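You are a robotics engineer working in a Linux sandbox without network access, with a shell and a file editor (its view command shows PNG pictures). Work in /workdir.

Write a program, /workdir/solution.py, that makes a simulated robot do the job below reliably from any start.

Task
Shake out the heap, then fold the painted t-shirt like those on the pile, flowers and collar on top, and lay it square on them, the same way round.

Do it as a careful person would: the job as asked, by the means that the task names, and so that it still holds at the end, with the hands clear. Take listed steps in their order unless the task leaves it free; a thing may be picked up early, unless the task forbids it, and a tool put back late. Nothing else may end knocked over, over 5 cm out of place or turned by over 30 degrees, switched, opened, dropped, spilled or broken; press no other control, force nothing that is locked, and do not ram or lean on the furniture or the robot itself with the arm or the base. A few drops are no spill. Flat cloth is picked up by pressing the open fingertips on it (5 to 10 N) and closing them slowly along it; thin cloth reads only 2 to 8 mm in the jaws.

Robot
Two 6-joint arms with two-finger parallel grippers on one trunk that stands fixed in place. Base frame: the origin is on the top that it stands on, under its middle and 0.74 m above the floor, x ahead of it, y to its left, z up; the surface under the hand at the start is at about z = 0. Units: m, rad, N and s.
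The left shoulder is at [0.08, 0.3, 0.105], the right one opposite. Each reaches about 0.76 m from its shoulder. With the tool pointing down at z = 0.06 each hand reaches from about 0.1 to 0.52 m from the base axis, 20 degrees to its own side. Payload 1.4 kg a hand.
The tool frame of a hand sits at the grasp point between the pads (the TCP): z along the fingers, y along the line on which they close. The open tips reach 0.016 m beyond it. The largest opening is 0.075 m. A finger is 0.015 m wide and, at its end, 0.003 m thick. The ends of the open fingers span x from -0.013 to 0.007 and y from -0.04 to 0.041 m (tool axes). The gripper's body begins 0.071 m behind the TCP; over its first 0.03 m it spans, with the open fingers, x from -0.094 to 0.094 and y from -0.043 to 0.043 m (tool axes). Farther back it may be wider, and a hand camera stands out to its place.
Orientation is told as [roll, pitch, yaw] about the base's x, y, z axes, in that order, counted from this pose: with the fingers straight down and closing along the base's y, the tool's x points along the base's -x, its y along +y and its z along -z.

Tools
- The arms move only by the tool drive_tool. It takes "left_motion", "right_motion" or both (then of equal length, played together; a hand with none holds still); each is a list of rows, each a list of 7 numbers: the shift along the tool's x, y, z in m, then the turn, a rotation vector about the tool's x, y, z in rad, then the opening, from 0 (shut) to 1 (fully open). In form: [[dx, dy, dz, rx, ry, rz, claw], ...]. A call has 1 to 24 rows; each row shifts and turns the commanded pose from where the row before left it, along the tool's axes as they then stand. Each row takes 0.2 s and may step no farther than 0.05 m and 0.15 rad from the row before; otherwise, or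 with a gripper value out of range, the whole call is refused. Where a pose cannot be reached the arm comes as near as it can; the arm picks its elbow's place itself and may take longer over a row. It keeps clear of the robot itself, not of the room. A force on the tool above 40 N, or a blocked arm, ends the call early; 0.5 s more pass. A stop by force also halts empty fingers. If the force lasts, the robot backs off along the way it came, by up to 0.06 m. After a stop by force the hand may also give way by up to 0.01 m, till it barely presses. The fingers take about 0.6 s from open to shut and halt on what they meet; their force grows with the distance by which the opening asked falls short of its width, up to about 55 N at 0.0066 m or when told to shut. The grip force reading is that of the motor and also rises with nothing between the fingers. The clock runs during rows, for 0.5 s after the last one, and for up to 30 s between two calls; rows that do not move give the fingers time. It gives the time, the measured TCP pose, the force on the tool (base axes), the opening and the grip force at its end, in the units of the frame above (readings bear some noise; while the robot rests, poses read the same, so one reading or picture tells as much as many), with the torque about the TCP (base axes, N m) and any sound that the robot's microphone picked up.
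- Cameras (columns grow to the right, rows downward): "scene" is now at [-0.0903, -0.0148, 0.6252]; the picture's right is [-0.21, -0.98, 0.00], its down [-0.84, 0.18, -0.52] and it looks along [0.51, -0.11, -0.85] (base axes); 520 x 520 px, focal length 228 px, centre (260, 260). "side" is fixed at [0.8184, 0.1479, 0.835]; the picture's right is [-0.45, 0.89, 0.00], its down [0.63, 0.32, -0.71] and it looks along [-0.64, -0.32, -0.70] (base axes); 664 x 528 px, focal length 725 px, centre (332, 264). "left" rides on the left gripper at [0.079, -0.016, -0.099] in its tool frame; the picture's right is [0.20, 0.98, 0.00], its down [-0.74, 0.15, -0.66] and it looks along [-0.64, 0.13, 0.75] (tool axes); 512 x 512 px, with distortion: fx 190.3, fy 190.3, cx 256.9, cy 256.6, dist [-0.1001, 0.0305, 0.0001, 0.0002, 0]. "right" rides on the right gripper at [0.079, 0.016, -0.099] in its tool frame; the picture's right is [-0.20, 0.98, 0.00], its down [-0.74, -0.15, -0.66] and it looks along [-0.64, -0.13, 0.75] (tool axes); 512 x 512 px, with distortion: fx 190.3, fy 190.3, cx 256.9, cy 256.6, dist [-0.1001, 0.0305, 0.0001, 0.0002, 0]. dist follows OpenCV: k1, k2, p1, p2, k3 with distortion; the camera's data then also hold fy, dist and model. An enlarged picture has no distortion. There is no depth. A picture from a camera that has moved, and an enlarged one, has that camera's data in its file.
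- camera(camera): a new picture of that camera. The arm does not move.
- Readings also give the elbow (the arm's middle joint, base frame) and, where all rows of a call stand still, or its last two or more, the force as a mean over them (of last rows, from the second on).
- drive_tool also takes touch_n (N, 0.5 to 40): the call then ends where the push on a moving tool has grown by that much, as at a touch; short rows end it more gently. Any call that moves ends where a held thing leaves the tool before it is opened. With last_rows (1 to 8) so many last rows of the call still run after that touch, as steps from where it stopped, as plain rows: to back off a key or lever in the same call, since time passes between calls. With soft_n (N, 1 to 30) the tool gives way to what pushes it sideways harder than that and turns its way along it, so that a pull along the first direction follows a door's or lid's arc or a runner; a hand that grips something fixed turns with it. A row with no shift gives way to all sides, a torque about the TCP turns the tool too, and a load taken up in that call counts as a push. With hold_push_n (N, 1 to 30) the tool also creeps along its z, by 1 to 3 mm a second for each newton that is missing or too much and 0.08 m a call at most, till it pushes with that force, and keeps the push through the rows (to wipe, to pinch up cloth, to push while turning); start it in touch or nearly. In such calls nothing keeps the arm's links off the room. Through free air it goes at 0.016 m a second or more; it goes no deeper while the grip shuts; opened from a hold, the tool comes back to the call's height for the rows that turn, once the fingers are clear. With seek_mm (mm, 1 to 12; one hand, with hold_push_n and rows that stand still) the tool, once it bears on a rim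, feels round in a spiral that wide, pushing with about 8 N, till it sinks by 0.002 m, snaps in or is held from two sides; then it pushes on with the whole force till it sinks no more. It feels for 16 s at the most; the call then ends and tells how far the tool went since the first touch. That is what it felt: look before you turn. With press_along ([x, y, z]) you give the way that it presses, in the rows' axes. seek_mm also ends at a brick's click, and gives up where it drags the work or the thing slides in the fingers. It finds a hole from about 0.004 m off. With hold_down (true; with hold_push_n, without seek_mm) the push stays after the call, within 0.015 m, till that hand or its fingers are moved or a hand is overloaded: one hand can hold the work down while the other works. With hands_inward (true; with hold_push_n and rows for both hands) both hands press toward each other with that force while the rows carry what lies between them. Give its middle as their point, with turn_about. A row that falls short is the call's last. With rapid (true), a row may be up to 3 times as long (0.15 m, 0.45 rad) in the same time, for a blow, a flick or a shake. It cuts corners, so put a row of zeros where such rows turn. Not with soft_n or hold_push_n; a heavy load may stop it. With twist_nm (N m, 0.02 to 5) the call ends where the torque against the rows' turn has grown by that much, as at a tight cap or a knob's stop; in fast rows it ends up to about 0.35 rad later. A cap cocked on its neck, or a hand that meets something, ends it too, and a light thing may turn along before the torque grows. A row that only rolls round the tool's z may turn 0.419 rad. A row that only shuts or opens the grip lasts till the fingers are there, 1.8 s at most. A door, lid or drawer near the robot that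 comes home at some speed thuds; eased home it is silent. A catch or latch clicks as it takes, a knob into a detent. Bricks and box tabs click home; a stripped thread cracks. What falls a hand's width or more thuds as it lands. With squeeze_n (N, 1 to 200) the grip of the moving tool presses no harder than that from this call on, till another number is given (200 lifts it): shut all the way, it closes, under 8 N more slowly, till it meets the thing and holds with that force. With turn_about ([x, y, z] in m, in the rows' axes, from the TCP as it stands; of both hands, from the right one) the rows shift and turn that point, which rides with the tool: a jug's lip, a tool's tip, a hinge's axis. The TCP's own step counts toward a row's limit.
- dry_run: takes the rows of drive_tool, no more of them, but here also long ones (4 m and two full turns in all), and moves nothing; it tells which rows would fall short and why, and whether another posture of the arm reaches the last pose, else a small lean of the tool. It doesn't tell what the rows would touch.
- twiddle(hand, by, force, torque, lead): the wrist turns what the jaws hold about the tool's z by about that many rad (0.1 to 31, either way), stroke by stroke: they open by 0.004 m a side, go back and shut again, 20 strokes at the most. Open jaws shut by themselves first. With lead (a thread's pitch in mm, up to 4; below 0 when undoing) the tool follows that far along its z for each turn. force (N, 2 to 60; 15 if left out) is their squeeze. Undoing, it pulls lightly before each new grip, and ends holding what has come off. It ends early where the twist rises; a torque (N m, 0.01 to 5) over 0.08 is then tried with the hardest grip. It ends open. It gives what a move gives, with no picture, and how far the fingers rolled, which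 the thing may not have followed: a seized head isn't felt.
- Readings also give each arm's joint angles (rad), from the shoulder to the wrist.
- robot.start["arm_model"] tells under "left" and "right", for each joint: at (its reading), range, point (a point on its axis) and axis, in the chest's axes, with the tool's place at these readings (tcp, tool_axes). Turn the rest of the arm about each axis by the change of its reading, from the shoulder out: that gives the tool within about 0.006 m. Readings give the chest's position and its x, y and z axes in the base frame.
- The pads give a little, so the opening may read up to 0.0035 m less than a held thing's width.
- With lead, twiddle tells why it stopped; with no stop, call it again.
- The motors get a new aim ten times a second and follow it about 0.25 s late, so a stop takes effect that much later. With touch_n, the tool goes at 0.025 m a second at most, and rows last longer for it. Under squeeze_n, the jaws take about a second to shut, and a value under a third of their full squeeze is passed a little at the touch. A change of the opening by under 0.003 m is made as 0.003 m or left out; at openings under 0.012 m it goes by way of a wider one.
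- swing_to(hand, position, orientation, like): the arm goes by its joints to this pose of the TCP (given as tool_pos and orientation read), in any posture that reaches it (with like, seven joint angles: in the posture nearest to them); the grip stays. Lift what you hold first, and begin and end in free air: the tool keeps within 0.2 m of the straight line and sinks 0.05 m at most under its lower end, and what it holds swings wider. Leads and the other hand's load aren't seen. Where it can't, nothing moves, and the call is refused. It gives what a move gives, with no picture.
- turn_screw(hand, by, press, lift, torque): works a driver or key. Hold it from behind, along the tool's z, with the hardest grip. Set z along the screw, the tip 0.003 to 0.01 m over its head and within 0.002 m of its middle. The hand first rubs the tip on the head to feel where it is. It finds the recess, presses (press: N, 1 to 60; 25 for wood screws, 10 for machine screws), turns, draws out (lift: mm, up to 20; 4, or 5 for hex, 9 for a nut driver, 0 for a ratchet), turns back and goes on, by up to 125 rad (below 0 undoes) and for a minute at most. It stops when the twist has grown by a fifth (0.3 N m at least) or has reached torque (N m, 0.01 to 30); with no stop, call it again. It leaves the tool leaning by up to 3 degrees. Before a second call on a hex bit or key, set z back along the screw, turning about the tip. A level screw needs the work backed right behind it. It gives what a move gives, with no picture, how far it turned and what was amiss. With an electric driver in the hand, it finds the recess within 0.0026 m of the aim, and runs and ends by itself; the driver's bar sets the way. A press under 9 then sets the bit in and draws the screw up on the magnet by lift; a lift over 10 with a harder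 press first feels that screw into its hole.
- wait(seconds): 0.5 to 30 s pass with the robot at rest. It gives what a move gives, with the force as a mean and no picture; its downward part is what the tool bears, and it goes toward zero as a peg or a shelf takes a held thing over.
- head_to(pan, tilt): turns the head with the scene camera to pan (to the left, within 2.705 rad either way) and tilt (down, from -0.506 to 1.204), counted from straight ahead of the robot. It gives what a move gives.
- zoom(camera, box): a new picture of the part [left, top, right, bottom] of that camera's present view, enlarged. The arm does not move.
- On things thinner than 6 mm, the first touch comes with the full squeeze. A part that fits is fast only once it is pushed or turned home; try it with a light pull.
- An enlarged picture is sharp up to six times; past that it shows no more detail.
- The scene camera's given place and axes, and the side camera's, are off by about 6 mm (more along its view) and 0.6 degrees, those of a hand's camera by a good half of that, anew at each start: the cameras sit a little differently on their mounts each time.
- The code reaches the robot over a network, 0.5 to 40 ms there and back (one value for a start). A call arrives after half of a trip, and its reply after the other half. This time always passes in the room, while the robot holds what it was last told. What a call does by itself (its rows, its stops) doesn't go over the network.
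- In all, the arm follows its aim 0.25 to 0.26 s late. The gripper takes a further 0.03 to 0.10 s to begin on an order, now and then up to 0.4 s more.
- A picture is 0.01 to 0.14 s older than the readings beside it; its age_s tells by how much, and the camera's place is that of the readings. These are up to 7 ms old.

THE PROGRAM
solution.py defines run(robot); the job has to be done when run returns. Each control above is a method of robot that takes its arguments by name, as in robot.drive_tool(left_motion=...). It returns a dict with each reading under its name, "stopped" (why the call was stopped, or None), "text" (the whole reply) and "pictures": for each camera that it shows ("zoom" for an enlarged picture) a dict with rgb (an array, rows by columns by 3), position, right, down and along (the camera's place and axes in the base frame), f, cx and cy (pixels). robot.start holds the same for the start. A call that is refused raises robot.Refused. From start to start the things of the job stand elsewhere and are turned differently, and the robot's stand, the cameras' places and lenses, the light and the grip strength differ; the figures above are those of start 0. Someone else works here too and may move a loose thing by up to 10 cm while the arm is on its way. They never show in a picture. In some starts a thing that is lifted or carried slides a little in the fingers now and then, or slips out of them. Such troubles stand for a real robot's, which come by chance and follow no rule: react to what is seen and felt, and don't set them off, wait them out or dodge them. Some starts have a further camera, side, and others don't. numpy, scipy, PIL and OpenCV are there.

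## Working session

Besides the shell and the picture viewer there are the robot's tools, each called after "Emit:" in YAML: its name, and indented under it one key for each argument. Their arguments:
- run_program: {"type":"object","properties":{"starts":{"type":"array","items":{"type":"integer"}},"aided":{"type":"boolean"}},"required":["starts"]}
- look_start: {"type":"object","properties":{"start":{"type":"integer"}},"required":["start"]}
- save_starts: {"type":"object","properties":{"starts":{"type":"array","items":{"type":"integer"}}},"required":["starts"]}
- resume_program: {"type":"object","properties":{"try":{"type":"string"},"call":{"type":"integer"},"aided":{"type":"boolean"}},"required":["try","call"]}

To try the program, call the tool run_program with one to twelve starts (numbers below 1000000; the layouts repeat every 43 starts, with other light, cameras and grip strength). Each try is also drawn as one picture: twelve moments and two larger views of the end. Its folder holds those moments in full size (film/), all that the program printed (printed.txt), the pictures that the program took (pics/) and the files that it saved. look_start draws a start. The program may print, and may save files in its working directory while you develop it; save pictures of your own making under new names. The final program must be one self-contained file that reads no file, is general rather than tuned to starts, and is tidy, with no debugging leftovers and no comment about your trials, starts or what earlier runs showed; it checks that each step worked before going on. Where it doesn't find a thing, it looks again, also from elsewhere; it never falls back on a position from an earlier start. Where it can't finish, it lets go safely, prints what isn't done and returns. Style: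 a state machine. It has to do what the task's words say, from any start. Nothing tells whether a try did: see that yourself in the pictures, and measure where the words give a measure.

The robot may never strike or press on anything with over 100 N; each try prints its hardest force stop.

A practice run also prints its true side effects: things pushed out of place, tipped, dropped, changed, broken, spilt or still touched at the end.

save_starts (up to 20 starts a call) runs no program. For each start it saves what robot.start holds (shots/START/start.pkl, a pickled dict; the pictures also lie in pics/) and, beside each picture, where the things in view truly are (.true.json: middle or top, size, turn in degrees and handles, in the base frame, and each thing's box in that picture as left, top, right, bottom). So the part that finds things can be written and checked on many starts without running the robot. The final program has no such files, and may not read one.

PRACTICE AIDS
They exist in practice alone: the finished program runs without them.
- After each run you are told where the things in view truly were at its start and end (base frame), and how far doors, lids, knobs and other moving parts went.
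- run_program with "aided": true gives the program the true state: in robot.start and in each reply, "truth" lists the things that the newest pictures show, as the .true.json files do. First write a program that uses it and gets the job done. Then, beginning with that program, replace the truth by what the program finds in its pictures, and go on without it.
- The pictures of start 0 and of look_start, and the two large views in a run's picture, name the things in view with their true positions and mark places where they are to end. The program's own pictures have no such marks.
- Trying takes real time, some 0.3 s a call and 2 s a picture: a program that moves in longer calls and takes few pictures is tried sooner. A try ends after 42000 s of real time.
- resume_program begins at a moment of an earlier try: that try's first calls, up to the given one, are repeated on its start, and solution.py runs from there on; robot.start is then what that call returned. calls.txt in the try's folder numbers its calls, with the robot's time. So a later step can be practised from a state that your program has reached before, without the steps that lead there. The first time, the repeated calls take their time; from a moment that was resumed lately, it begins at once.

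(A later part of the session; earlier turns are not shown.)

```bash
cd /workdir/dev; cat p1.py p2.py
```

```text
"""Shake out a t-shirt, fold it like those on the pile and lay it on them."""
import cv2
import numpy as np
from scipy import ndimage, sparse
from scipy.optimize import least_squares
from scipy.sparse.csgraph import dijkstra
from scipy.spatial.distance import cdist
from scipy.spatial.transform import Rotation

HANDS = ("left", "right")
OTHER = {"left": "right", "right": "left"}
SIDE = {"left": 1.0, "right": -1.0}
UP = np.array([0.0, 0.0, 1.0])


class Setback(Exception):
    """A step did not work; the state machine looks again and decides anew."""


# ---------------------------------------------------------------- geometry

def unit(v):
    return np.asarray(v, float) / max(np.linalg.norm(v), 1e-9)


def norm(v):
    return np.linalg.norm(v, axis=-1)


def across(v):
    return np.stack([-v[..., 1], v[..., 0]], -1)


def heading(angle):
    return np.stack([np.cos(angle), np.sin(angle)], -1)


def bearing(v):
    return np.arctan2(v[..., 1], v[..., 0])


def spun(v, angle):
    return v * np.cos(angle)[..., None] + across(v) * np.sin(angle)[..., None]


def wrap(angle):
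    return (angle + np.pi) % (2 * np.pi) - np.pi


def at(xy, z):
    xy = np.asarray(xy, float)
    return np.stack(np.broadcast_arrays(xy[..., 0], xy[..., 1], z), -1)


def turn(axis, angle):
    """Rotation matrices about the x (0), y (1) or z (2) axis."""
    angle = np.asarray(angle, float)
    i, j = (axis + 1) % 3, (axis + 2) % 3
    m = np.zeros(angle.shape + (3, 3))
    m[..., axis, axis] = 1
    m[..., i, i] = m[..., j, j] = np.cos(angle)
    m[..., j, i] = np.sin(angle)
    m[..., i, j] = -np.sin(angle)
    return m


def rotvec(start, end):
    return Rotation.from_matrix(start.T @ end).as_rotvec()


# -------------------------------------------------------------- kinematics
# Poses are those of the point between the fingertips.

DOWN = np.diag([-1.0, 1.0, -1.0])
BASE = {"left": np.array([0.06, 0.3]), "right": np.array([0.06, -0.3])}
SHOULDER = (0.02, 0.105)
UPPER_ARM, FOREARM, FOREARM_BEND, WRIST = 0.264, 0.2522, 0.2402, 0.074
TIP = np.array([0.002, 0.0, 0.016])
WRIST_TO_TIP = np.array([0.044, 0.0, 0.1663]) + TIP
JOINT_LOW = np.array([-2.5, -1.536, 0.5, -1.536, -1.536, -2.059])
JOINT_HIGH = np.array([2.5, 2.059, 3.054, 1.536, 1.536, 2.059])
STIFFNESS = np.array([80.0, 80.0, 80.0, 10.0, 10.0, 10.0])
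OPENING = 0.075


def inverse(hand, point, axes):
    """Joint angles for one pose or a stack of them; a straight elbow if too far."""
    wrist = point - axes @ WRIST_TO_TIP
    dx, dy = wrist[..., 0] - BASE[hand][0], wrist[..., 1] - BASE[hand][1]
    swing = np.arctan2(dy, dx)
    m = turn(2, -swing) @ axes
    pitch = (np.arctan2(m[..., 0, 2], m[..., 2, 2]) + 1.2) % (2 * np.pi) - 1.2
    out = np.hypot(dx, dy) - SHOULDER[0] - WRIST * np.sin(pitch)
    up = wrist[..., 2] - SHOULDER[1] - WRIST * np.cos(pitch)
    bend = np.arccos(np.clip((out ** 2 + up ** 2 - UPPER_ARM ** 2 - FOREARM ** 2)
                             / (2 * UPPER_ARM * FOREARM), -1, 1))
    shoulder = np.arctan2(out, up) - np.arctan2(FOREARM * np.sin(bend), UPPER_ARM + FOREARM * np.cos(bend))
    elbow = bend + FOREARM_BEND
    return np.stack([swing, shoulder, elbow, pitch - shoulder - elbow,
                     -np.arcsin(np.clip(m[..., 1, 2], -1, 1)),
                     np.arctan2(m[..., 1, 0], m[..., 1, 1])], -1)


BALLS = np.array([0.095, 0.046, 0.035, 0.065, 0.05, 0.05, 0.04, 0.048, 0.035, 0.046, 0.05, 0.037, 0.015, 0.012])
POLE = np.array([[0.0, 0.0, 0.02], [-0.01, 0.0, 0.08], [-0.025, 0.0, 0.16], [-0.04, 0.0, 0.24], [-0.055, 0.0, 0.32]])
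POLE_BALLS = np.array([0.085, 0.065, 0.055, 0.04, 0.035])


def forward(hand, q):
    """Fingertip point, tool axes and the middles of the balls that wrap the arm from foot to tip."""
    swing = q[..., 0]

    def link(length, angle):
        return length * np.stack([np.sin(angle) * np.cos(swing), np.sin(angle) * np.sin(swing), np.cos(angle)], -1)

    fore = q[..., 1] + q[..., 2]
    pitch = fore + q[..., 3]
    axes = turn(2, swing) @ turn(1, pitch) @ turn(0, q[..., 4]) @ turn(2, q[..., 5])
    shoulder = at(BASE[hand], SHOULDER[1]) + link(SHOULDER[0], np.pi / 2 + 0 * swing)
    elbow = shoulder + link(UPPER_ARM, q[..., 1])
    hump = elbow + link(0.04, fore - np.pi / 2)
    end = elbow + link(FOREARM, fore - FOREARM_BEND)
    wrist = end + link(WRIST, pitch)
    tip = wrist + axes @ WRIST_TO_TIP
    balls = [at(BASE[hand], 0.02) + 0 * tip, shoulder, (2 * shoulder + elbow) / 3, (shoulder + 2 * elbow) / 3,
             hump, (2 * hump + end) / 3, (hump + 2 * end) / 3, end, wrist, wrist + link(0.04, pitch - np.pi / 2),
             tip + axes @ [-0.048, 0, -0.11], tip + axes @ [-0.017, 0, -0.056],
             tip + axes @ [0.077, -0.016 * SIDE[hand], -0.115], tip + axes @ [0, 0, -0.006]]
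    return tip, axes, np.stack(balls, -2)


def gap(these, their_radii, those, radii):
    """The least gap between two sets of balls."""
    return (norm(these[..., :, None, :] - those[..., None, :, :]) - their_radii[:, None] - radii).min((-1, -2))


def crowding(left, right):
    """By how much the two arms in these poses come too near each other."""
    balls = [forward(hand, inverse(hand, *pose))[2] for hand, pose in zip(HANDS, (left, right))]
    return (0.03 - gap(balls[0], BALLS, balls[1], BALLS)).clip(0)


class Room:
    """The table top as four edges, and the walls that stand along some of them."""
    SHELF_DEPTH, SHELF_HEIGHT = 0.115, 0.435

    def __init__(self, normals, offsets, walled):
        self.normals, self.offsets, self.walled = normals, offsets, walled
        self.hemmed_in = {hand: self.from_walls(BASE[hand]) < 0.25 for hand in HANDS}

    def from_walls(self, xy):
        return (self.offsets - xy @ self.normals.T)[..., self.walled].min(-1, initial=1.0)

    def inside(self, xy):
        """How far points lie inside the table's edges."""
        return (self.offsets - np.asarray(xy)[..., :2] @ self.normals.T).min(-1)

    def clearance(self, balls):
        """The least gap between the arm and a wall, or a shelf that the wall may carry."""
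        apart = self.offsets[self.walled] - balls[..., 4:, :2] @ self.normals[self.walled].T
        beside, below = apart - self.SHELF_DEPTH, self.SHELF_HEIGHT - balls[..., 4:, 2:]
        shelf = np.where((beside > 0) & (below > 0), np.hypot(beside, below), np.maximum(beside, below))
        return (np.minimum(apart - 0.02, shelf) - BALLS[4:, None]).min((-1, -2), initial=1.0)

    def fault(self, hand, point, axes):
        """Zero where the arm can take a pose in safety, else a measure of what is amiss."""
        q = inverse(hand, point, axes)
        tip, _, balls = forward(hand, q)
        limits = np.maximum(JOINT_LOW + 0.05 - q, q - JOINT_HIGH + 0.05).clip(0).sum(-1)
        limits += self.hemmed_in[hand] * (-q[..., 1]).clip(0)
        low = (BALLS[4:-1] - 0.005 + np.minimum(point[..., 2:], 0) - balls[..., 4:-1, 2]).clip(0).max(-1)
        own = np.minimum(gap(balls[..., 7:, :], BALLS[7:], balls[..., :4, :], BALLS[:4]) - 0.02,
                         gap(balls[..., 4:, :], BALLS[4:], POLE, POLE_BALLS) - 0.005)
        outward = point[..., :2] - BASE[hand]
        folded = (0.07 - ((balls[..., 8, :2] - BASE[hand]) * outward).sum(-1) / (norm(outward) + 1e-6)).clip(0)
        return (folded + 0.3 * limits + (norm(tip - point) - 1e-4).clip(0) + low
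                + 2 * (0.02 - self.clearance(balls)).clip(0) + (-own).clip(0) + (0.13 - norm(outward)).clip(0))

    def lean(self, hand, point, angles):
        """The attitude leant in or out as little as lets the arm reach the point, and the fault left."""
        angles = np.clip(angles, [-1.2, -1.3, -1.9], [2.2, 1.3, 1.9])
        if self.fault(hand, point, tool_axes(hand, point, angles)) == 0:
            return angles, 0.0
        options = np.tile(angles, (90, 1))
        options[:, 0] = np.linspace(-0.8, 2.0, 90)
        faults = self.fault(hand, point, tool_axes(hand, point, options))
        best = np.argmin(faults * 200 + np.abs(options[:, 0] - angles[0]))
        return options[best], faults[best]

    def lean_along(self, hand, points, angles):
        """The attitudes along a way, leant smoothly in or out where reach and walls demand it."""
        if self.fault(hand, points, tool_axes(hand, points, angles))[1:].max() < 1e-3:
            return angles
        leans = np.arange(-20, 21) * 0.04
        options = angles[:, None] + leans[:, None] * [1, 0, 0]
        costs = 200 * self.fault(hand, points[:, None], tool_axes(hand, points[:, None], options)) + np.abs(leans)
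        costs[0, leans != 0] = np.inf
        costs[-1] *= 20
        change = np.abs(leans[:, None] - leans)
        change = np.where(change < 0.13, 10 * change ** 2, np.inf)
        for i in range(1, len(costs)):
            costs[i] += (costs[i - 1] + change).min(1)
        picks = [costs[-1].argmin()]
        for row in costs[-2::-1]:
            picks.append((row + change[picks[-1]]).argmin())
        return options[np.arange(len(points)), picks[::-1]]


def tool_axes(hand, point, angles):
    """Tool axes from an attitude: outward tilt, sideways tilt and roll in the arm's own plane."""
    angles = np.asarray(angles, float)
    return (turn(2, bearing(np.asarray(point)[..., :2] - BASE[hand])) @ turn(1, np.pi - angles[..., 0])
            @ turn(0, angles[..., 1]) @ turn(2, angles[..., 2]))


def attitude(hand, point, axes):
    m = turn(2, -bearing(np.asarray(point)[..., :2] - BASE[hand])) @ axes
    return np.stack([np.arctan2(m[..., 0, 2], -m[..., 2, 2]), -np.arcsin(np.clip(m[..., 1, 2], -1, 1)),
                     np.arctan2(m[..., 1, 0], m[..., 1, 1])], -1)


class Reach:
    """A table of how hard it is for each hand to bring its fingertips to a point."""
    LOW, STEP, SHAPE = np.array([-0.06, -0.57, 0.0]), np.array([0.025, 0.025, 0.06]), (33, 47, 12)

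    def __init__(self, room):
        self.points = points = self.LOW + self.STEP * np.moveaxis(np.indices(self.SHAPE), 0, -1)
        self.costs = {}
        for hand in HANDS:
            costs = np.full(self.SHAPE, 10.0)
            for tilt in np.arange(-0.64, 1.9, 0.08):
                axes = tool_axes(hand, points, [tilt, 0, 0])
                awkward = 1.5 * (abs(tilt) - 0.3 - 4 * points[..., 2]).clip(0)
                hopeful = (costs > awkward) & (inverse(hand, points, axes)[..., 3] < JOINT_HIGH[3])
                faults = room.fault(hand, points[hopeful], axes[hopeful])
                costs[hopeful] = np.minimum(costs[hopeful], awkward[hopeful] + 100 * faults)
            self.costs[hand] = costs

    def cost(self, hand, points):
        cells = np.moveaxis((points - self.LOW) / self.STEP, -1, 0)
        return ndimage.map_coordinates(self.costs[hand], cells.reshape(3, -1), order=1, cval=10).reshape(cells.shape[1:])

    def route(self, hand, start, goal):
        """A few points by which the hand gets round what is in its way, well above the table where it can."""
        points, numbers = self.points.reshape(-1, 3), np.arange(np.prod(self.SHAPE)).reshape(self.SHAPE)
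        tolls = 1 + 10 * self.costs[hand].ravel() + 10 * (points[:, 2] < 0.03) + 0.5 * (points[:, 2] < 0.09)
        padded = np.pad(numbers, 1, mode="edge")
        here = np.tile(numbers.ravel(), 27)
        there = np.concatenate([padded[i:, j:, k:][tuple(map(slice, self.SHAPE))].ravel() for i, j, k in np.ndindex(3, 3, 3)])
        graph = sparse.csr_matrix((norm(points[here] - points[there]) * (tolls[here] + tolls[there]), (here, there)))
        first, last = (np.argmin(norm(points - end) + 0.003 * tolls) for end in (start, goal))
        ahead = dijkstra(graph, indices=last, return_predecessors=True)[1]
        path = [first]
        while path[-1] != last:
            path.append(ahead[path[-1]])
        return ndimage.uniform_filter1d(points[path], 3, axis=0, mode="nearest")[1:-1:3]


# ------------------------------------------------------------------ vision

class Grid:
    """A view from straight above: rows run against x, columns against y."""

    def __init__(self, x_range, y_range, step):
        self.step = step
        self.corner = np.array([x_range[1], y_range[1]])
        rows, cols = np.mgrid[:round((x_range[1] - x_range[0]) / step), :round((y_range[1] - y_range[0]) / step)]
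        self.xy = self.corner - step * np.stack([rows, cols], -1)
        self.shape = rows.shape

    def cell(self, xy):
        return (self.corner - np.asarray(xy)[..., :2]) / self.step

    def sample(self, image, xy):
        cell = np.moveaxis(self.cell(xy), -1, 0)
        flat = ndimage.map_coordinates(image.astype(np.float32, copy=False), cell.reshape(2, -1), order=1, mode="nearest")
        return flat.reshape(cell.shape[1:])

    def fill(self, polygon):
        mask = np.zeros(self.shape, np.uint8)
        cv2.fillPoly(mask, [np.round(self.cell(polygon)[:, ::-1] * 16).astype(np.int32)], 1, shift=4)
        return mask > 0

    def depth(self, mask):
        """Signed distance to the mask's rim, positive inside."""
        inner, outer = (cv2.distanceTransform(m.astype(np.uint8), cv2.DIST_L2, 5) for m in (mask, ~mask))
        return np.where(mask, inner - 0.5, 0.5 - outer).clip(-1e3, 1e3) * np.float32(self.step)

    def outline(self, mask):
        """The largest outer contour, counterclockwise from above."""
        contours = cv2.findContours(mask.astype(np.uint8), cv2.RETR_EXTERNAL, cv2.CHAIN_APPROX_NONE)[0]
        return self.corner - self.step * max(contours, key=cv2.contourArea)[:, 0, ::-1]

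    def area(self, mask):
        return mask.sum() * self.step ** 2


def project(picture, points, error=np.zeros(6)):
    """Pixels of points; error is the turn and shift of the camera on its mount."""
    d = (points - picture["position"] - error[3:]) @ Rotation.from_rotvec(error[:3]).as_matrix()
    depth = np.maximum(d @ picture["along"], 1e-3)
    return np.stack([d @ picture["right"] / depth * picture["f"] + picture["cx"],
                     d @ picture["down"] / depth * picture["f"] + picture["cy"]], -1)


def top_view(picture, grid, z=0.0, error=np.zeros(6)):
    """The picture laid on a level plane, and where on that plane it shows anything."""
    pixels = project(picture, np.dstack([grid.xy, np.full(grid.shape, z)]), error).astype(np.float32)
    height, width = picture["rgb"].shape[:2]
    seen = ((pixels > 0) & (pixels < [width - 1, height - 1])).all(-1)
    return cv2.remap(picture["rgb"], pixels, None, cv2.INTER_LINEAR, borderMode=cv2.BORDER_REPLICATE), seen


def hues(rgb, blur=1.0):
    """Blueness and greenness, which shade does not change."""
    red, green, blue = np.moveaxis(np.log(cv2.GaussianBlur(rgb.astype(np.float32), (0, 0), blur) + 8), -1, 0)
    return blue - red, green - (blue + red) / 2


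def blobs(mask, least):
    """The connected parts of at least so many cells, the largest first."""
    count, labels, stats, _ = cv2.connectedComponentsWithStats(mask.astype(np.uint8))
    order = 1 + np.argsort(-stats[1:, cv2.CC_STAT_AREA])
    return [labels == i for i in order if stats[i, cv2.CC_STAT_AREA] >= least]


def morph(mask, operation, radius):
    kernel = cv2.getStructuringElement(cv2.MORPH_ELLIPSE, (2 * radius + 1, 2 * radius + 1))
    return cv2.morphologyEx(mask.astype(np.uint8), operation, kernel) > 0


def find_table(picture):
    """The room around the table, and the blueness of the table top in this light."""
    grid = Grid((-0.6, 1.2), (-1.0, 1.0), 0.006)
    rgb, seen = top_view(picture, grid)
    blue, green = hues(rgb, 1.5)
    x, y = np.moveaxis(grid.xy, -1, 0)
    near = seen & (np.abs(x - 0.08) < 0.1) & (np.abs(y) < 0.18) & (blue < np.median(blue[seen]) + 0.15)
    near &= rgb[..., 1] > 0.7 * np.median(rgb[..., 1][near])
    table_blue = np.median(blue[near])
    blue, green = blue - table_blue, green - np.median(green[near])
    lit = seen & (rgb[..., 1] > 0.6 * np.median(rgb[..., 1][near])) & (blue < 0.12)
    votes = np.where((blue > -0.09) & (green > -0.028), 1.0, -1.0)[lit][::3]
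    points = grid.xy[lit][::3]

    def rectangle(angle):
        normals = np.array([heading(angle + k * np.pi / 2) for k in range(4)])
        spans, offsets, steps = points @ normals.T, np.full(4, 0.3), np.arange(0, 1.2, 0.005)
        for k in list(range(4)) * 2:
            within = (np.delete(spans - offsets, k, 1) < 0).all(1)
            gain = np.cumsum(np.histogram(spans[within, k], steps, weights=votes[within])[0])
            offsets[k] = steps[1 + np.argmax(gain)]
        return votes[(spans < offsets).all(1)].sum(), angle, normals, offsets

    rough = max(map(rectangle, np.radians(np.arange(0, 90, 5))), key=lambda r: r[0])[1]
    normals, offsets = max(map(rectangle, rough + np.radians(np.arange(-3, 3.1, 0.5))), key=lambda r: r[0])[2:]
    beyond = grid.xy @ normals.T - offsets
    walled = np.zeros(4, bool)
    for k in range(4):
        strip = (beyond[..., k] > 0.02) & (beyond[..., k] < 0.1) & (np.delete(beyond, k, -1) < 0).all(-1)
        floor = (blue[strip & seen] < -0.1).sum()
        shown = (strip & seen).sum()
        walled[k] = floor <= 0.15 * shown and (shown > 0.1 * strip.sum() or normals[k, 0] > -0.3)
    return Room(normals, offsets, walled), table_blue


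def find_fingertip(picture, tip, pointing):
    """The pixel where the shut fingers end, as a sharp dark wedge near the given point; None if unclear."""
    expected = project(picture, tip)
    way = unit(expected - project(picture, tip - 0.05 * pointing))
    millimetre = np.array([way, across(way)]) * 0.001 * picture["f"] / norm(tip - picture["position"])
    pixels = expected + np.moveaxis(np.mgrid[-50:50:0.5, -50:50:0.5], 0, -1) @ millimetre
    light = np.log(cv2.GaussianBlur(picture["rgb"].max(2).astype(np.float32), (0, 0), 1.5) + 8)
    light = cv2.remap(light, pixels.astype(np.float32), None, cv2.INTER_LINEAR, borderMode=cv2.BORDER_REPLICATE)

    def beside(ahead, aside):
        return light[44 + 2 * ahead:156 + 2 * ahead, 44 + 2 * aside:156 + 2 * aside]

    inside = np.max([beside(-1, 0), beside(-3, -1), beside(-3, 1), beside(-6, 0), beside(-12, 0), beside(-20, 0)], 0)
    ahead = np.min([beside(2, 0), beside(2, -4), beside(2, 4), beside(6, 0)], 0)
    flanks = np.min([beside(-2, -10), beside(-2, 10), beside(-7, -14), beside(-7, 14)], 0)
    contrast = np.minimum(ahead, flanks + 0.1) - inside
    if contrast.max() < 0.22:
        return None
    row, col = 44 + np.array(np.unravel_index(contrast.argmax(), contrast.shape))
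    slope = np.gradient(light[row - 8:row - 3].mean(0))
    edges = col - 24 + np.argmin(slope[col - 24:col]), col + np.argmax(slope[col:col + 24])
    return pixels[row, sum(edges) // 2] if 8 < edges[1] - edges[0] < 30 else None


class Eye:
    """The scene camera, which looks at the table through enlarged pictures."""
    GRID = Grid((-0.16, 0.86), (-0.62, 0.62), 0.002)

    def __init__(self, robot):
        self.robot = robot
        self.error = np.zeros(6)
        self.face(0.0, 0.98)
        self.room, self.table_blue = find_table(self.whole)

    def face(self, pan, tilt):
        self.robot.head_to(pan=pan, tilt=tilt)
        self.whole = self.robot.camera(camera="scene")["pictures"]["scene"]

    def close_up(self, points):
        """An enlarged picture that holds all the points."""
        pixels = project(self.whole, np.asarray(points), self.error)
        size = np.array(self.whole["rgb"].shape[1::-1])
        half = np.minimum(np.ptp(pixels, axis=0).max() / 2 + 2, size / 2)
        middle = np.clip((pixels.min(0) + pixels.max(0)) / 2, half, size - half)
        box = [float(v) for v in (*(middle - half), *(middle + half))]
        return self.robot.zoom(camera="scene", box=box)["pictures"]["zoom"]

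    def uncovered(self, points, balls, radii):
        """By what angle points stand clear of the balls in the picture."""
        rays, rims = points - self.whole["position"], balls - self.whole["position"]
        cosines = (rays / norm(rays)[..., None]) @ (rims / norm(rims)[:, None]).T
        return (np.arccos(cosines.clip(-1, 1)) - radii / norm(rims)).min(-1)

    def view(self, middle=(0.33, 0.0), radius=0.5):
        ring = [at(np.asarray(middle) + radius * heading(a), 0) for a in np.arange(12) * np.pi / 6]
        return View(self, self.close_up(ring))

    def sees_flowers(self, points):
        """Whether there is yellow paint about the points."""
        picture = self.close_up(points)
        columns, rows = project(picture, points, self.error).T
        blue, green = (ndimage.map_coordinates(hue, [rows, columns], order=1) for hue in hues(picture["rgb"]))
        blue -= self.table_blue
        return np.mean((blue < -0.25) & (green > 0.08)) > 0.01 and np.mean(blue > 0.47) > 0.5

    def onto_table(self, points):
        """Where raised points seem to lie on the table."""
        camera = self.whole["position"] + self.error[3:]
        return (camera + (points - camera) * camera[2] / (camera[2] - points[..., 2:]))[..., :2]

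    def at_height(self, xy, z):
        """Where things at a height are that seem to lie on the table at xy."""
        camera = self.whole["position"] + self.error[3:]
        return camera[:2] + (xy - camera[:2]) * (1 - z / camera[2])


class View:
    """One picture laid on the table, split into cloth and painted flowers."""

    def __init__(self, eye, picture):
        self.grid, self.picture = eye.GRID, picture
        self.rgb, self.seen = top_view(picture, self.grid, 0.0, eye.error)
        blue, green = hues(self.rgb, 0.7)
        blue -= eye.table_blue
        cloth = morph(self.seen & (blue > 0.47), cv2.MORPH_OPEN, 1)
        self.yellow = self.seen & (blue < -0.25) & (green > 0.08) & morph(cloth, cv2.MORPH_DILATE, 6)
        self.cloth = ndimage.binary_fill_holes(morph(cloth | self.yellow, cv2.MORPH_CLOSE, 2))


class Pile:
    """The folded shirts: a box whose own y axis points to the collar."""
    HEIGHT = 0.042

    def __init__(self, eye, view):
        self.eye = eye
        fits = []
        for part in blobs(view.cloth, 5000):
            flowers = eye.at_height(view.grid.xy[part & view.yellow], self.HEIGHT)
            if len(flowers) > 100:
                fits.append((*self.fit(view.grid, part), flowers))
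        if not fits or min(fit[0] for fit in fits) > 0.007:
            raise Setback("the pile is not to be seen")
        _, (x, y, angle, width, length), flowers = min(fits, key=lambda fit: fit[0])
        if width > length:
            angle, width, length = angle + np.pi / 2, length, width
        self.middle, self.size = np.array([x, y]), np.array([width, length]) + 0.012
        self.angle = angle + np.pi * ((flowers.mean(0) - self.middle) @ across(heading(angle)) > 0)
        self.flowers = (flowers[::len(flowers) // 80] - self.middle) @ self.axes

    @property
    def axes(self):
        return turn(2, self.angle)[:2, :2]

    def shadow(self, x, y, angle, width, length, heights=(0.022, 0.032)):
        """Where the box's eight corners seem to lie on the table."""
        corners = np.array([[1, 1], [-1, 1], [-1, -1], [1, -1]]) * [width / 2, length / 2] @ turn(2, angle)[:2, :2].T + [x, y]
        return np.vstack([self.eye.onto_table(at(corners, z)) for z in heights])

    def fit(self, grid, part):
        rim = grid.outline(part)[::3]
        (x, y), (width, length), degrees = cv2.minAreaRect(self.eye.at_height(rim, self.HEIGHT / 2).astype(np.float32))

        def misfit(box):
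            ways = np.array([heading(box[2] + k * np.pi / 2) for k in range(4)])
            return (rim @ ways.T - (self.shadow(*box) @ ways.T).max(0)).max(1)

        box = least_squares(misfit, [x, y, np.radians(degrees), width, length], loss="cauchy", f_scale=0.002, max_nfev=25).x
        return np.abs(misfit(box)).mean(), box

    def follow(self, view):
        """Find the pile again by its flowers, in case it has been moved; gives the share of them that shows."""
        yellow = cv2.GaussianBlur(view.yellow.astype(np.float32), (0, 0), 1.0)

        def shown(poses):
            flowers = poses[:, None, :2] + spun(self.flowers, poses[:, 2:])
            return view.grid.sample(yellow, self.eye.onto_table(at(flowers, self.HEIGHT))).mean(1)

        pose = np.r_[self.middle, self.angle]
        searches = [np.mgrid[-0.009:0.01:0.0015, -0.009:0.01:0.0015, -0.1:0.11:0.025]]
        if shown(pose[None])[0] < 0.55:
            searches.insert(0, np.mgrid[-0.128:0.13:0.008, -0.128:0.13:0.008, -0.6:0.61:0.15])
        for steps in searches:
            poses = pose + steps.reshape(3, -1).T
            shares = shown(poses)
            pose = poses[shares.argmax()]
        if shares.max() > 0.6:
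            self.middle, self.angle = pose[:2], pose[2]
        return shares.max()

    def mask(self, grid):
        points = self.shadow(*self.middle, self.angle, *(self.size + 0.014), (0.0, 0.036))
        return grid.fill(cv2.convexHull(points.astype(np.float32))[:, 0])

    def distance(self, xy):
        """How far points lie from the pile; below zero on it."""
        return (np.abs((np.asarray(xy)[..., :2] - self.middle) @ self.axes) - self.size / 2).max(-1)

    def clearance(self, points):
        """How far points are from the table and from the pile with one more shirt on it."""
        return np.minimum(np.hypot(self.distance(points).clip(0), (points[..., 2] - self.HEIGHT - 0.03).clip(0)), points[..., 2])


class Lie:
    """How the shirt lies: its flat pattern, placed on the table and folded over along one line at most.

    The pattern's x runs across the shirt and its y from the hem up to the collar.
    """
    SPOTS = {"nape": (0.0, -0.015), "neck": (0.054, 0.0), "shoulder": (0.145, -0.032), "cuff": (0.25, -0.1),
             "undercuff": (0.2, -0.185), "armpit": (0.16, -0.165), "hem": (0.16, -0.43)}
    INWARD = {"shoulder": (-0.44, -0.9), "cuff": (-0.96, -0.27), "hem": (-0.71, 0.71)}
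    OUTLINE = np.array([*SPOTS.values(), *[(-x, y) for x, y in SPOTS.values()][:0:-1]])
    GRID = Grid((-0.5, 0.5), (-0.7, 0.3), 0.004)
    DEPTH = GRID.depth(GRID.fill(OUTLINE)) - 0.002
    RIM = GRID.outline(DEPTH > 0)[::6]

    def __init__(self, grid, mask, corners):
        rim = grid.outline(mask)
        self.rim = rim[np.linspace(0, len(rim) - 1, 90).astype(int)]
        self.grid, self.depth = grid, grid.depth(mask)
        hull = cv2.approxPolyDP(cv2.convexHull(rim.astype(np.float32)), 0.008, True)[:, 0]
        edges = np.roll(hull, -1, 0) - hull
        lines = [(bearing(-across(e)), (rim @ unit(-across(e))).max() - 0.004) for e in edges[np.argsort(-norm(edges))[:4]]]
        guesses = []
        for point, inward, _ in corners[:6]:
            for i in (3, 4, 6, -3, -4, -6):
                before, tip, after = self.OUTLINE[[i - 1, i, i + 1]]
                angle = bearing(inward) - bearing(unit(before - tip) + unit(after - tip))
                guesses += [(*(point - spun(tip, angle)), angle, *line) for line in [(0.0, 2.0), *lines]]
        fits = np.array(guesses or [(*rim[0], 0.0, 0.0, 2.0)])
        for count in (len(fits), len(fits), 60, 60, 20, 20, 20, 8, 8, 8, 8, 8):
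            gaps = self.gaps(fits[:count, None] + 0.003 * np.eye(6, 5, -1))
            slopes = (gaps[:, 1:] - gaps[:, :1]) / 0.003
            weighted = slopes / (1 + (gaps[:, :1] / (0.03 if count > 20 else 0.008)) ** 2)
            fits = fits[:count] - np.linalg.solve(weighted @ slopes.swapaxes(1, 2) + np.diag([0.3, 0.3, 0.02, 0.02, 0.3]),
                                                  weighted @ gaps[:, 0, :, None])[..., 0]
            misfits = np.abs(self.gaps(fits)).clip(0, 0.04).mean(-1)
            fits = fits[np.argsort(misfits)]
        self.fit, self.misfit = fits[0], misfits.min()

    @staticmethod
    def beyond(fit, xy):
        """How far points of the table lie beyond the fold, and their mirror images."""
        normal = heading(fit[..., 3:4])
        over = (xy * normal).sum(-1) - fit[..., 4:5]
        return over, xy - 2 * over[..., None] * normal

    @classmethod
    def placed(cls, fit, points):
        """Where points of the pattern lie on the table."""
        xy = spun(points, fit[..., 2:3]) + fit[..., None, :2]
        over, mirrored = cls.beyond(fit, xy)
        return np.where(over[..., None] > 0, mirrored, xy)

    @classmethod
    def within(cls, fit, xy):
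        """How deep points of the table lie in the unfolded pattern."""
        return cls.GRID.sample(cls.DEPTH, spun(xy - fit[..., None, :2], -fit[..., 2:3]))

    def gaps(self, fit):
        """How far the seen outline is from the model's, and the model's rim outside the seen cloth."""
        over, mirrored = self.beyond(fit, self.rim)
        inside = np.minimum(np.maximum(self.within(fit, self.rim), self.within(fit, mirrored)), -over)
        return np.concatenate([inside, self.grid.sample(self.depth, self.placed(fit, self.RIM)).clip(None, 0)], -1)

    def unfolded(self, point):
        return spun(point, self.fit[2]) + self.fit[:2]

    def turned_over(self, point):
        return self.beyond(self.fit, self.unfolded(point)[None])[0][0] > 0

    def lies_free(self, point):
        """Whether a point of the pattern has no other layer over or under it."""
        over, mirrored = self.beyond(self.fit, self.unfolded(point)[None])
        return abs(over[0]) < 0.05 or self.within(self.fit, mirrored)[0] < -0.012

    def side_fold(self):
        """The side (1 or -1) that is folded over about as far as on the pile, or None."""
        normal = heading(self.fit[3] - self.fit[2])
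        offset = self.fit[4] - heading(self.fit[3]) @ self.fit[:2]
        if abs(normal[0]) < 0.9:
            return None
        places = (offset - normal[1] * np.array([0.0, -0.43])) / normal[0]
        return np.sign(places[0]) if np.abs(np.abs(places) - 0.092).max() < 0.03 else None
```

```bash
cd /workdir/dev; cat p3.py
```

```text
# ------------------------------------------------------------------ motion

def leg(step=0.048, rows=1, curved=False, **goals):
    """A stretch of way, straight or curved round the arm's foot.

    Each hand's goal is (point, axes, jaw), with None for no change.
    """
    return step, rows, curved, goals


class Arms:
    """Both arms, commanded by where their fingertips are to be."""

    def __init__(self, robot, eye):
        self.robot, self.room, self.reach = robot, eye.room, Reach(eye.room)
        self.reply = robot.start
        self.error = {hand: np.zeros(9) for hand in HANDS}
        self.sent = {hand: self.reading(hand) for hand in HANDS}
        self.wish = {hand: self.sent[hand][1] for hand in HANDS}
        self.jaw = {hand: OPENING for hand in HANDS}
        self.rests = {}

    def find_rest(self, hand, eye, cloth):
        """A pose in which the arm hides the least of the table, and none of these points, from the scene camera."""
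        swing, radius, z = np.mgrid[-1.3:0.65:0.1, 0.22:0.58:0.04, 0.1:0.17:0.06].reshape(3, -1)
        points = at(BASE[hand] + radius[:, None] * heading(-SIDE[hand] * swing), z)
        axes = tool_axes(hand, points, np.outer(2 * z + 3 * (radius - 0.38).clip(0), [1, 0, 0]))
        balls = forward(hand, inverse(hand, points, axes))[2]
        table = at(np.mgrid[0.1:0.72:0.04, -0.4:0.45:0.04].reshape(2, -1).T, 0)
        table = table[self.room.inside(table) > 0]
        hidden = [(eye.uncovered(table, each, BALLS) < 0.02).mean() + 2 * (eye.uncovered(cloth, each, BALLS) < 0.04).mean() for each in balls]
        costs = (hidden + 10 * self.room.fault(hand, points, axes) + 2 * (0.035 - self.room.clearance(balls)).clip(0)
                 + 0.03 * norm(points - self.sent[hand][0]))
        self.rests[hand] = points[costs.argmin()], axes[costs.argmin()]

    def reading(self, hand):
        roll, pitch, yaw = self.reply[hand + "_orientation"]
        axes = turn(2, yaw) @ turn(1, pitch) @ turn(0, roll) @ DOWN
        return np.array(self.reply[hand + "_tool_pos"]) + axes @ TIP, axes

    @staticmethod
    def corrected(hand, pose, error):
        """The true pose behind a reading, given offsets of the joints and a shift."""
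        tip, axes, _ = forward(hand, inverse(hand, *pose) + error[:6])
        return tip + error[6:], axes

    def uncorrected(self, hand, point, axes):
        error = self.error[hand]
        return forward(hand, inverse(hand, point - error[6:], axes) - error[:6])[:2]

    def pose(self, hand):
        return self.corrected(hand, self.reading(hand), self.error[hand])

    def aim(self, hand):
        return self.corrected(hand, self.sent[hand], self.error[hand])

    def balls(self, hand):
        return forward(hand, inverse(hand, *self.pose(hand)))[2]

    def width(self, hand):
        return self.reply[hand + "_grip_width"]

    def trace(self, legs):
        """Each hand's way in small steps of point, attitude and jaw; its last wish for axes; where the legs end."""
        ways = {}
        for hand in HANDS:
            point, axes = self.aim(hand)
            ways[hand] = [np.r_[point, attitude(hand, point, axes), self.jaw[hand]]]
        wishes, marks = dict(self.wish), [0]
        for _, _, curved, goals in legs:
            ends = {hand: way[-1].copy() for hand, way in ways.items()}
            for hand, (point, wish, jaw) in goals.items():
                end = ends[hand]
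                end[:3], end[6] = end[:3] if point is None else point, end[6] if jaw is None else jaw
                if point is not None or wish is not None:
                    wishes[hand] = wishes[hand] if wish is None else wish
                    angles = attitude(hand, end[:3], wishes[hand])
                    if wish is None:
                        angles[2] = end[5] + wrap(angles[2] - end[5])
                    end[3:6] = self.room.lean(hand, end[:3], angles)[0]
            count = 1 + int(max(max(norm((ends[hand] - way[-1])[:3]) / 0.02, norm((ends[hand] - way[-1])[3:6]) / 0.12)
                                for hand, way in ways.items()))
            for hand, way in ways.items():
                steps = np.linspace(way[-1], ends[hand], count + 1)
                if curved:
                    outward = steps[[0, -1], :2] - BASE[hand]
                    swing, radius = np.linspace(*np.c_[bearing(outward), norm(outward)], count + 1).T
                    steps[:, :2] = BASE[hand] + radius[:, None] * heading(swing)
                way.extend(steps[1:])
            marks.append(marks[-1] + count)
        return {hand: np.array(way) for hand, way in ways.items()}, wishes, marks

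    def plan(self, legs, unchecked=0):
        """The poses of each moving hand row by row, the last wishes for axes, and the worst fault on the way."""
        ways, wishes, marks = self.trace(legs)
        moving = [hand for hand in HANDS if any(hand in each[-1] for each in legs)]
        for hand in moving:
            ways[hand][:, 3:6] = self.room.lean_along(hand, ways[hand][:, :3], ways[hand][:, 3:6])
        poses = {hand: (way[:, :3], tool_axes(hand, way[:, :3], way[:, 3:6])) for hand, way in ways.items()}
        faults = [self.room.fault(hand, *poses[hand]) for hand in moving] + [crowding(poses["left"], poses["right"])]
        shifts = np.max([norm(np.diff(points, axis=0)) for points, _ in poses.values()], 0)
        turns = np.max([Rotation.from_matrix(axes[:-1].swapaxes(1, 2) @ axes[1:]).magnitude() for _, axes in poses.values()], 0)
        grace = (1.3 - np.r_[0, np.cumsum(shifts)] / 0.2).clip(0, 1)
        fault = max((each - each[0] * grace)[marks[unchecked]:].max() for each in faults)
        stations = []
        for (step, count, _, _), first, last in zip(legs, marks, marks[1:]):
            times = np.maximum(np.maximum(shifts / step, turns / (0.3 if step > 0.05 else 0.14))[first:last], 1e-6)
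            times = np.r_[0, np.cumsum(times)]
            count = max(count, int(np.ceil(times[-1] - 0.03)))
            stations += list(np.interp(np.linspace(0, times[-1], count + 1)[1:], times, np.arange(first, last + 1)))
        rows = {hand: np.array([np.interp(stations, np.arange(len(column)), column) for column in ways[hand].T]).T for hand in moving}
        return ({hand: [(row[:3], tool_axes(hand, row[:3], row[3:6]), row[6]) for row in rows[hand]] for hand in moving},
                wishes, fault)

    def rows(self, ways, most_shift, most_turn):
        """Relative rows for drive_tool; a step that is too long is cut up."""
        rows = {hand: [] for hand in ways}
        last = {hand: (self.sent[hand][0] - self.sent[hand][1] @ TIP, self.sent[hand][1]) for hand in ways}
        for poses in zip(*ways.values()):
            goals = {hand: (point - axes @ TIP, axes, jaw) for hand, (point, axes, jaw) in zip(ways, poses)}
            parts = int(max(max(norm(goals[hand][0] - last[hand][0]) / most_shift,
                                norm(rotvec(last[hand][1], goals[hand][1])) / most_turn) for hand in ways)) + 1
            for hand, (point, axes, jaw) in goals.items():
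                shift, spin = (point - last[hand][0]) / parts, rotvec(last[hand][1], axes) / parts
                frame = last[hand][1]
                for _ in range(parts):
                    rows[hand].append([float(v) for v in (*(frame.T @ shift), *spin, np.clip(jaw / OPENING, 0, 1))])
                    frame = frame @ Rotation.from_rotvec(spin).as_matrix()
                last[hand] = point, axes
        return rows

    def move(self, *legs, **options):
        self.move_best([legs], **options)

    def move_best(self, routes, **options):
        """Play the first clear one of the routes, else the best if it is nearly clear."""
        plans = []
        for legs in routes:
            plans.append((*self.plan(legs), any(each[0] > 0.05 for each in legs)))
            if plans[-1][2] < 0.004:
                break
        ways, wishes, fault, rapid = min(plans, key=lambda plan: plan[2])
        if fault > 0.014:
            raise Setback("the arms have no clear way")
        ways = {hand: [(*self.uncorrected(hand, point, axes), jaw) for point, axes, jaw in way]
                for hand, way in ways.items()}
        rows = self.rows(ways, *((0.149, 0.449) if rapid else (0.0499, 0.149)))
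        self.wish = wishes
        if rapid:
            options["rapid"] = True
        for first in range(0, max(map(len, rows.values())), 24):
            part = {hand + "_motion": rows[hand][first:first + 24] for hand in rows}
            self.reply = self.robot.drive_tool(**part, **options)
            short = [hand for hand in ways if hand + " hand out of reach" in self.reply["text"]]
            if self.reply["stopped"] or (short and first + 24 < len(rows[short[0]])):
                for hand in ways:
                    self.sent[hand], self.jaw[hand] = self.reading(hand), part[hand + "_motion"][-1][6] * OPENING
                raise Setback(self.reply["stopped"] or "a hand fell short")
        for hand, way in ways.items():
            self.sent[hand], self.jaw[hand] = self.reading(hand) if short else way[-1][:2], way[-1][2]
        if any(norm(self.sent[hand][0] - way[-1][0]) > 0.05 for hand, way in ways.items()):
            raise Setback("a hand fell short")

    @staticmethod
    def pressing(hand, point, axes, force):
        """The pose to send a hand to, so that its soft joints press straight down at a point with a force."""
        q = inverse(hand, point, axes)
        levers = (forward(hand, q[..., None, :] + 0.01 * np.eye(6))[0] - forward(hand, q[..., None, :])[0])[..., 2] / 0.01
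        tip, axes, _ = forward(hand, q - force * levers / STIFFNESS)
        return tip - 0.004 * UP, axes

    def pinch_options(self, hand, point, closing, slack):
        """Axes with both fingertips level and closing near a direction, and their costs."""
        swerve, flip, tilt = (a.ravel() for a in np.meshgrid(
            np.radians(np.arange(-90, 90, 10)), [0, np.pi], np.radians(np.arange(-54, 55, 6))))
        axes = turn(2, bearing(closing) - np.pi / 2 + swerve + flip) @ turn(1, tilt) @ DOWN
        faults = sum(self.room.fault(hand, *pose) for pose in
                     ((point, axes), self.pressing(hand, point, axes, 8.0), (point + 0.04 * UP, axes)))
        roll = attitude(hand, point, axes)[:, 2]
        return axes, 1000 * faults + 0.1 * (swerve / slack) ** 2 + 2 * tilt ** 2 + 0.1 * roll ** 2 + 100 * (np.abs(roll) > 1.85)

    def attitudes(self, ways, wishes, obstacle):
        """Legs that take both hands through their points, turned as nearly as room allows to their wished axes.

        obstacle tells for points how far they are from something that only the fingers may touch. Also gives the cost.
        """
        grid = np.mgrid[-0.6:1.81:0.15, -0.9:0.91:0.3, -1.8:1.81:0.45].reshape(3, -1).T
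        stages = []
        for i in range(len(ways["left"])):
            options, edge = [], unit(ways["left"][i] - ways["right"][i])
            for hand in HANDS:
                point, wish = ways[hand][i], wishes[hand][i]
                angles = np.vstack([attitude(hand, point, wish), grid])
                axes = tool_axes(hand, point, angles)
                balls = forward(hand, inverse(hand, point, axes))[2]
                faults = self.room.fault(hand, point, axes) + (BALLS - obstacle(balls))[:, [7, 8, 9, 10, 12]].clip(0).max(1)
                costs = 300 * faults + 2 * (1 - axes @ (edge @ wish) @ edge) + 0.7 * (1 - axes[:, :, 2] @ wish[:, 2])
                best = np.argsort(costs)[:150]
                options.append((angles[best], costs[best], balls[best, 4:]))
            angles, costs, balls = zip(*options)
            apart = cdist(balls[0].reshape(-1, 3), balls[1].reshape(-1, 3)).reshape(150, 10, 150, 10) - BALLS[4:, None, None] - BALLS[4:]
            total = costs[0][:, None] + costs[1] + 300 * (0.033 - apart.min((1, 3))).clip(0)
            changes = [cdist(now, before, "sqeuclidean") for now, before in zip(angles, stages[-1][0] if stages else angles)]
            if stages:
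                total += (((stages[-1][1] + changes[0][..., None]).min(1))[:, None] + changes[1]).min(2)
            stages.append((angles, total, changes))
        legs, ahead = [], 0
        for i, (angles, total, changes) in reversed(list(enumerate(stages))):
            picks = np.unravel_index((total + ahead).argmin(), total.shape)
            ahead = changes[0][picks[0]][:, None] + changes[1][picks[1]]
            legs.insert(0, leg(0.035, **{hand: (ways[hand][i], tool_axes(hand, ways[hand][i], each[pick]), None)
                                         for hand, each, pick in zip(HANDS, angles, picks)}))
        return legs, stages[-1][1].min()

    def travel(self, **goals):
        """Go through free air to goals, coming from above where there is room for that."""
        def arch(hands, height):
            heres = {hand: self.aim(hand)[0] for hand in hands}
            lifts = {hand: (at(here, height), None, None) for hand, here in heres.items() if here[2] < height - 0.02}
            overs = {hand: (at(goals[hand][0], max(height, goals[hand][0][2])), *goals[hand][1:]) for hand in hands}
            downs = {hand: goals[hand] for hand in hands if goals[hand][0][2] < height}
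            return [each for each in (leg(0.07, **lifts), leg(0.08, curved=True, **overs), leg(0.03, **downs)) if each[-1]]

        def detour(hand):
            points = self.reach.route(hand, self.aim(hand)[0], goals[hand][0])
            return [*[leg(0.06, **{hand: (point, tool_axes(hand, point, np.zeros(3)), goals[hand][2])}) for point in points],
                    leg(0.03, **{hand: goals[hand]})]

        def routes():
            yield arch(goals, 0.09)
            yield arch(goals, 0.06)
            if len(goals) == 2:
                yield from (arch([first], 0.09) + arch([OTHER[first]], 0.09) for first in HANDS)
            detours = [detour(hand) for hand in goals]
            yield from (sum(detours[::order], []) for order in (1, -1))

        self.move_best(routes())

    def park(self, *hands):
        """Take hands out of the scene camera's view of the table."""
        goals = {hand: (*self.rests[hand], None) for hand in hands or HANDS if norm(self.aim(hand)[0] - self.rests[hand][0]) > 0.04}
        if goals:
            self.travel(**goals)


def calibrate(arms, eye):
    """Show the fingertips over free spots of the table, touch them, and fit the arms' and the camera's errors."""
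    grid, room = eye.GRID, eye.room
    sights, touches = [], []
    for hand in HANDS:
        options = []
        for xy in np.mgrid[0.16:0.6:0.035, -0.3:0.31:0.035].reshape(2, -1).T:
            point = at(xy, 0.04)
            angles, fault = room.lean(hand, point, np.zeros(3))
            if fault > 0 or abs(angles[0]) > 0.5 or room.inside(xy) < 0.05:
                continue
            axes = tool_axes(hand, point, angles + np.outer([-0.9, -0.45, 0, 0.45, 0.9], UP))
            poses = {hand: (point, axes), OTHER[hand]: arms.aim(OTHER[hand])}
            faults = room.fault(hand, point, axes) + room.fault(hand, at(xy, 0), axes) + crowding(poses["left"], poses["right"])
            radii = BALLS + 0.035 * (np.arange(14) == 10) + 0.015 * (np.arange(14) == 12)
            margins = [min(eye.uncovered(point, np.delete(balls, [11, 13], 0), np.delete(radii, [11, 13])),
                           eye.uncovered(point, arms.balls(OTHER[hand]), BALLS))
                       for balls in forward(hand, inverse(hand, point, axes))[2]] - 100 * faults
            if margins.max() > 0.02:
                options.append((point, axes[margins.argmax()]))
        tried, wanted = [], len(sights) + 6
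        while len(sights) < wanted and len(tried) < 9:
            free = -grid.depth(eye.view().cloth)
            options = [(point, axes) for point, axes in options if grid.sample(free, point) > 0.05]
            if not options:
                break
            apart = [min([norm(point - t) for t in tried], default=-norm(point - [0.3, 0, 0])) for point, _ in options]
            point, axes = options.pop(int(np.argmax(apart)))
            tried.append(point)
            try:
                arms.travel(**{hand: (point, axes, 0.0)})
                pose = arms.reading(hand)
                picture = eye.close_up([pose[0] + 0.07 * at(heading(k * np.pi / 2), 0) for k in range(4)])
                pixel = find_fingertip(picture, pose[0], pose[1][:, 2])
                if pixel is not None:
                    sights.append((hand, pose, picture, pixel))
                arms.move(leg(0.008, **{hand: (*arms.pressing(hand, at(point, -0.004), axes, 4.0), None)}))
                touches.append((hand, arms.reading(hand)))
            except Setback:
                continue
        arms.park(hand)
    fit_errors(arms, eye, sights, touches)
    return sights, touches


def fit_errors(arms, eye, sights, touches):
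    spread = np.array([0.01] * 3 + [0.006] * 3 + ([0.015, 0.015, 0.02, 0.04, 0.04, 0.03] + [0.003] * 3) * 2)

    def misfit(x):
        errors = dict(zip(HANDS, x[6:].reshape(2, 9)))
        gaps = [Arms.corrected(hand, pose, errors[hand])[0][2] for hand, pose in touches]
        for hand, pose, picture, pixel in sights:
            point, _ = Arms.corrected(hand, pose, errors[hand])
            gaps += list((project(picture, point, x[:6]) - pixel) * norm(point - picture["position"]) / picture["f"])
        return np.array(gaps) / 0.002

    def soft(x):
        gaps = misfit(x * spread)
        return np.r_[gaps / (1 + (gaps / 2.5) ** 2) ** 0.35, x]

    x = least_squares(soft, np.zeros(24), max_nfev=12).x * spread
    eye.error = x[:6]
    arms.error = dict(zip(HANDS, x[6:].reshape(2, 9)))
    return misfit(x) * 2
```

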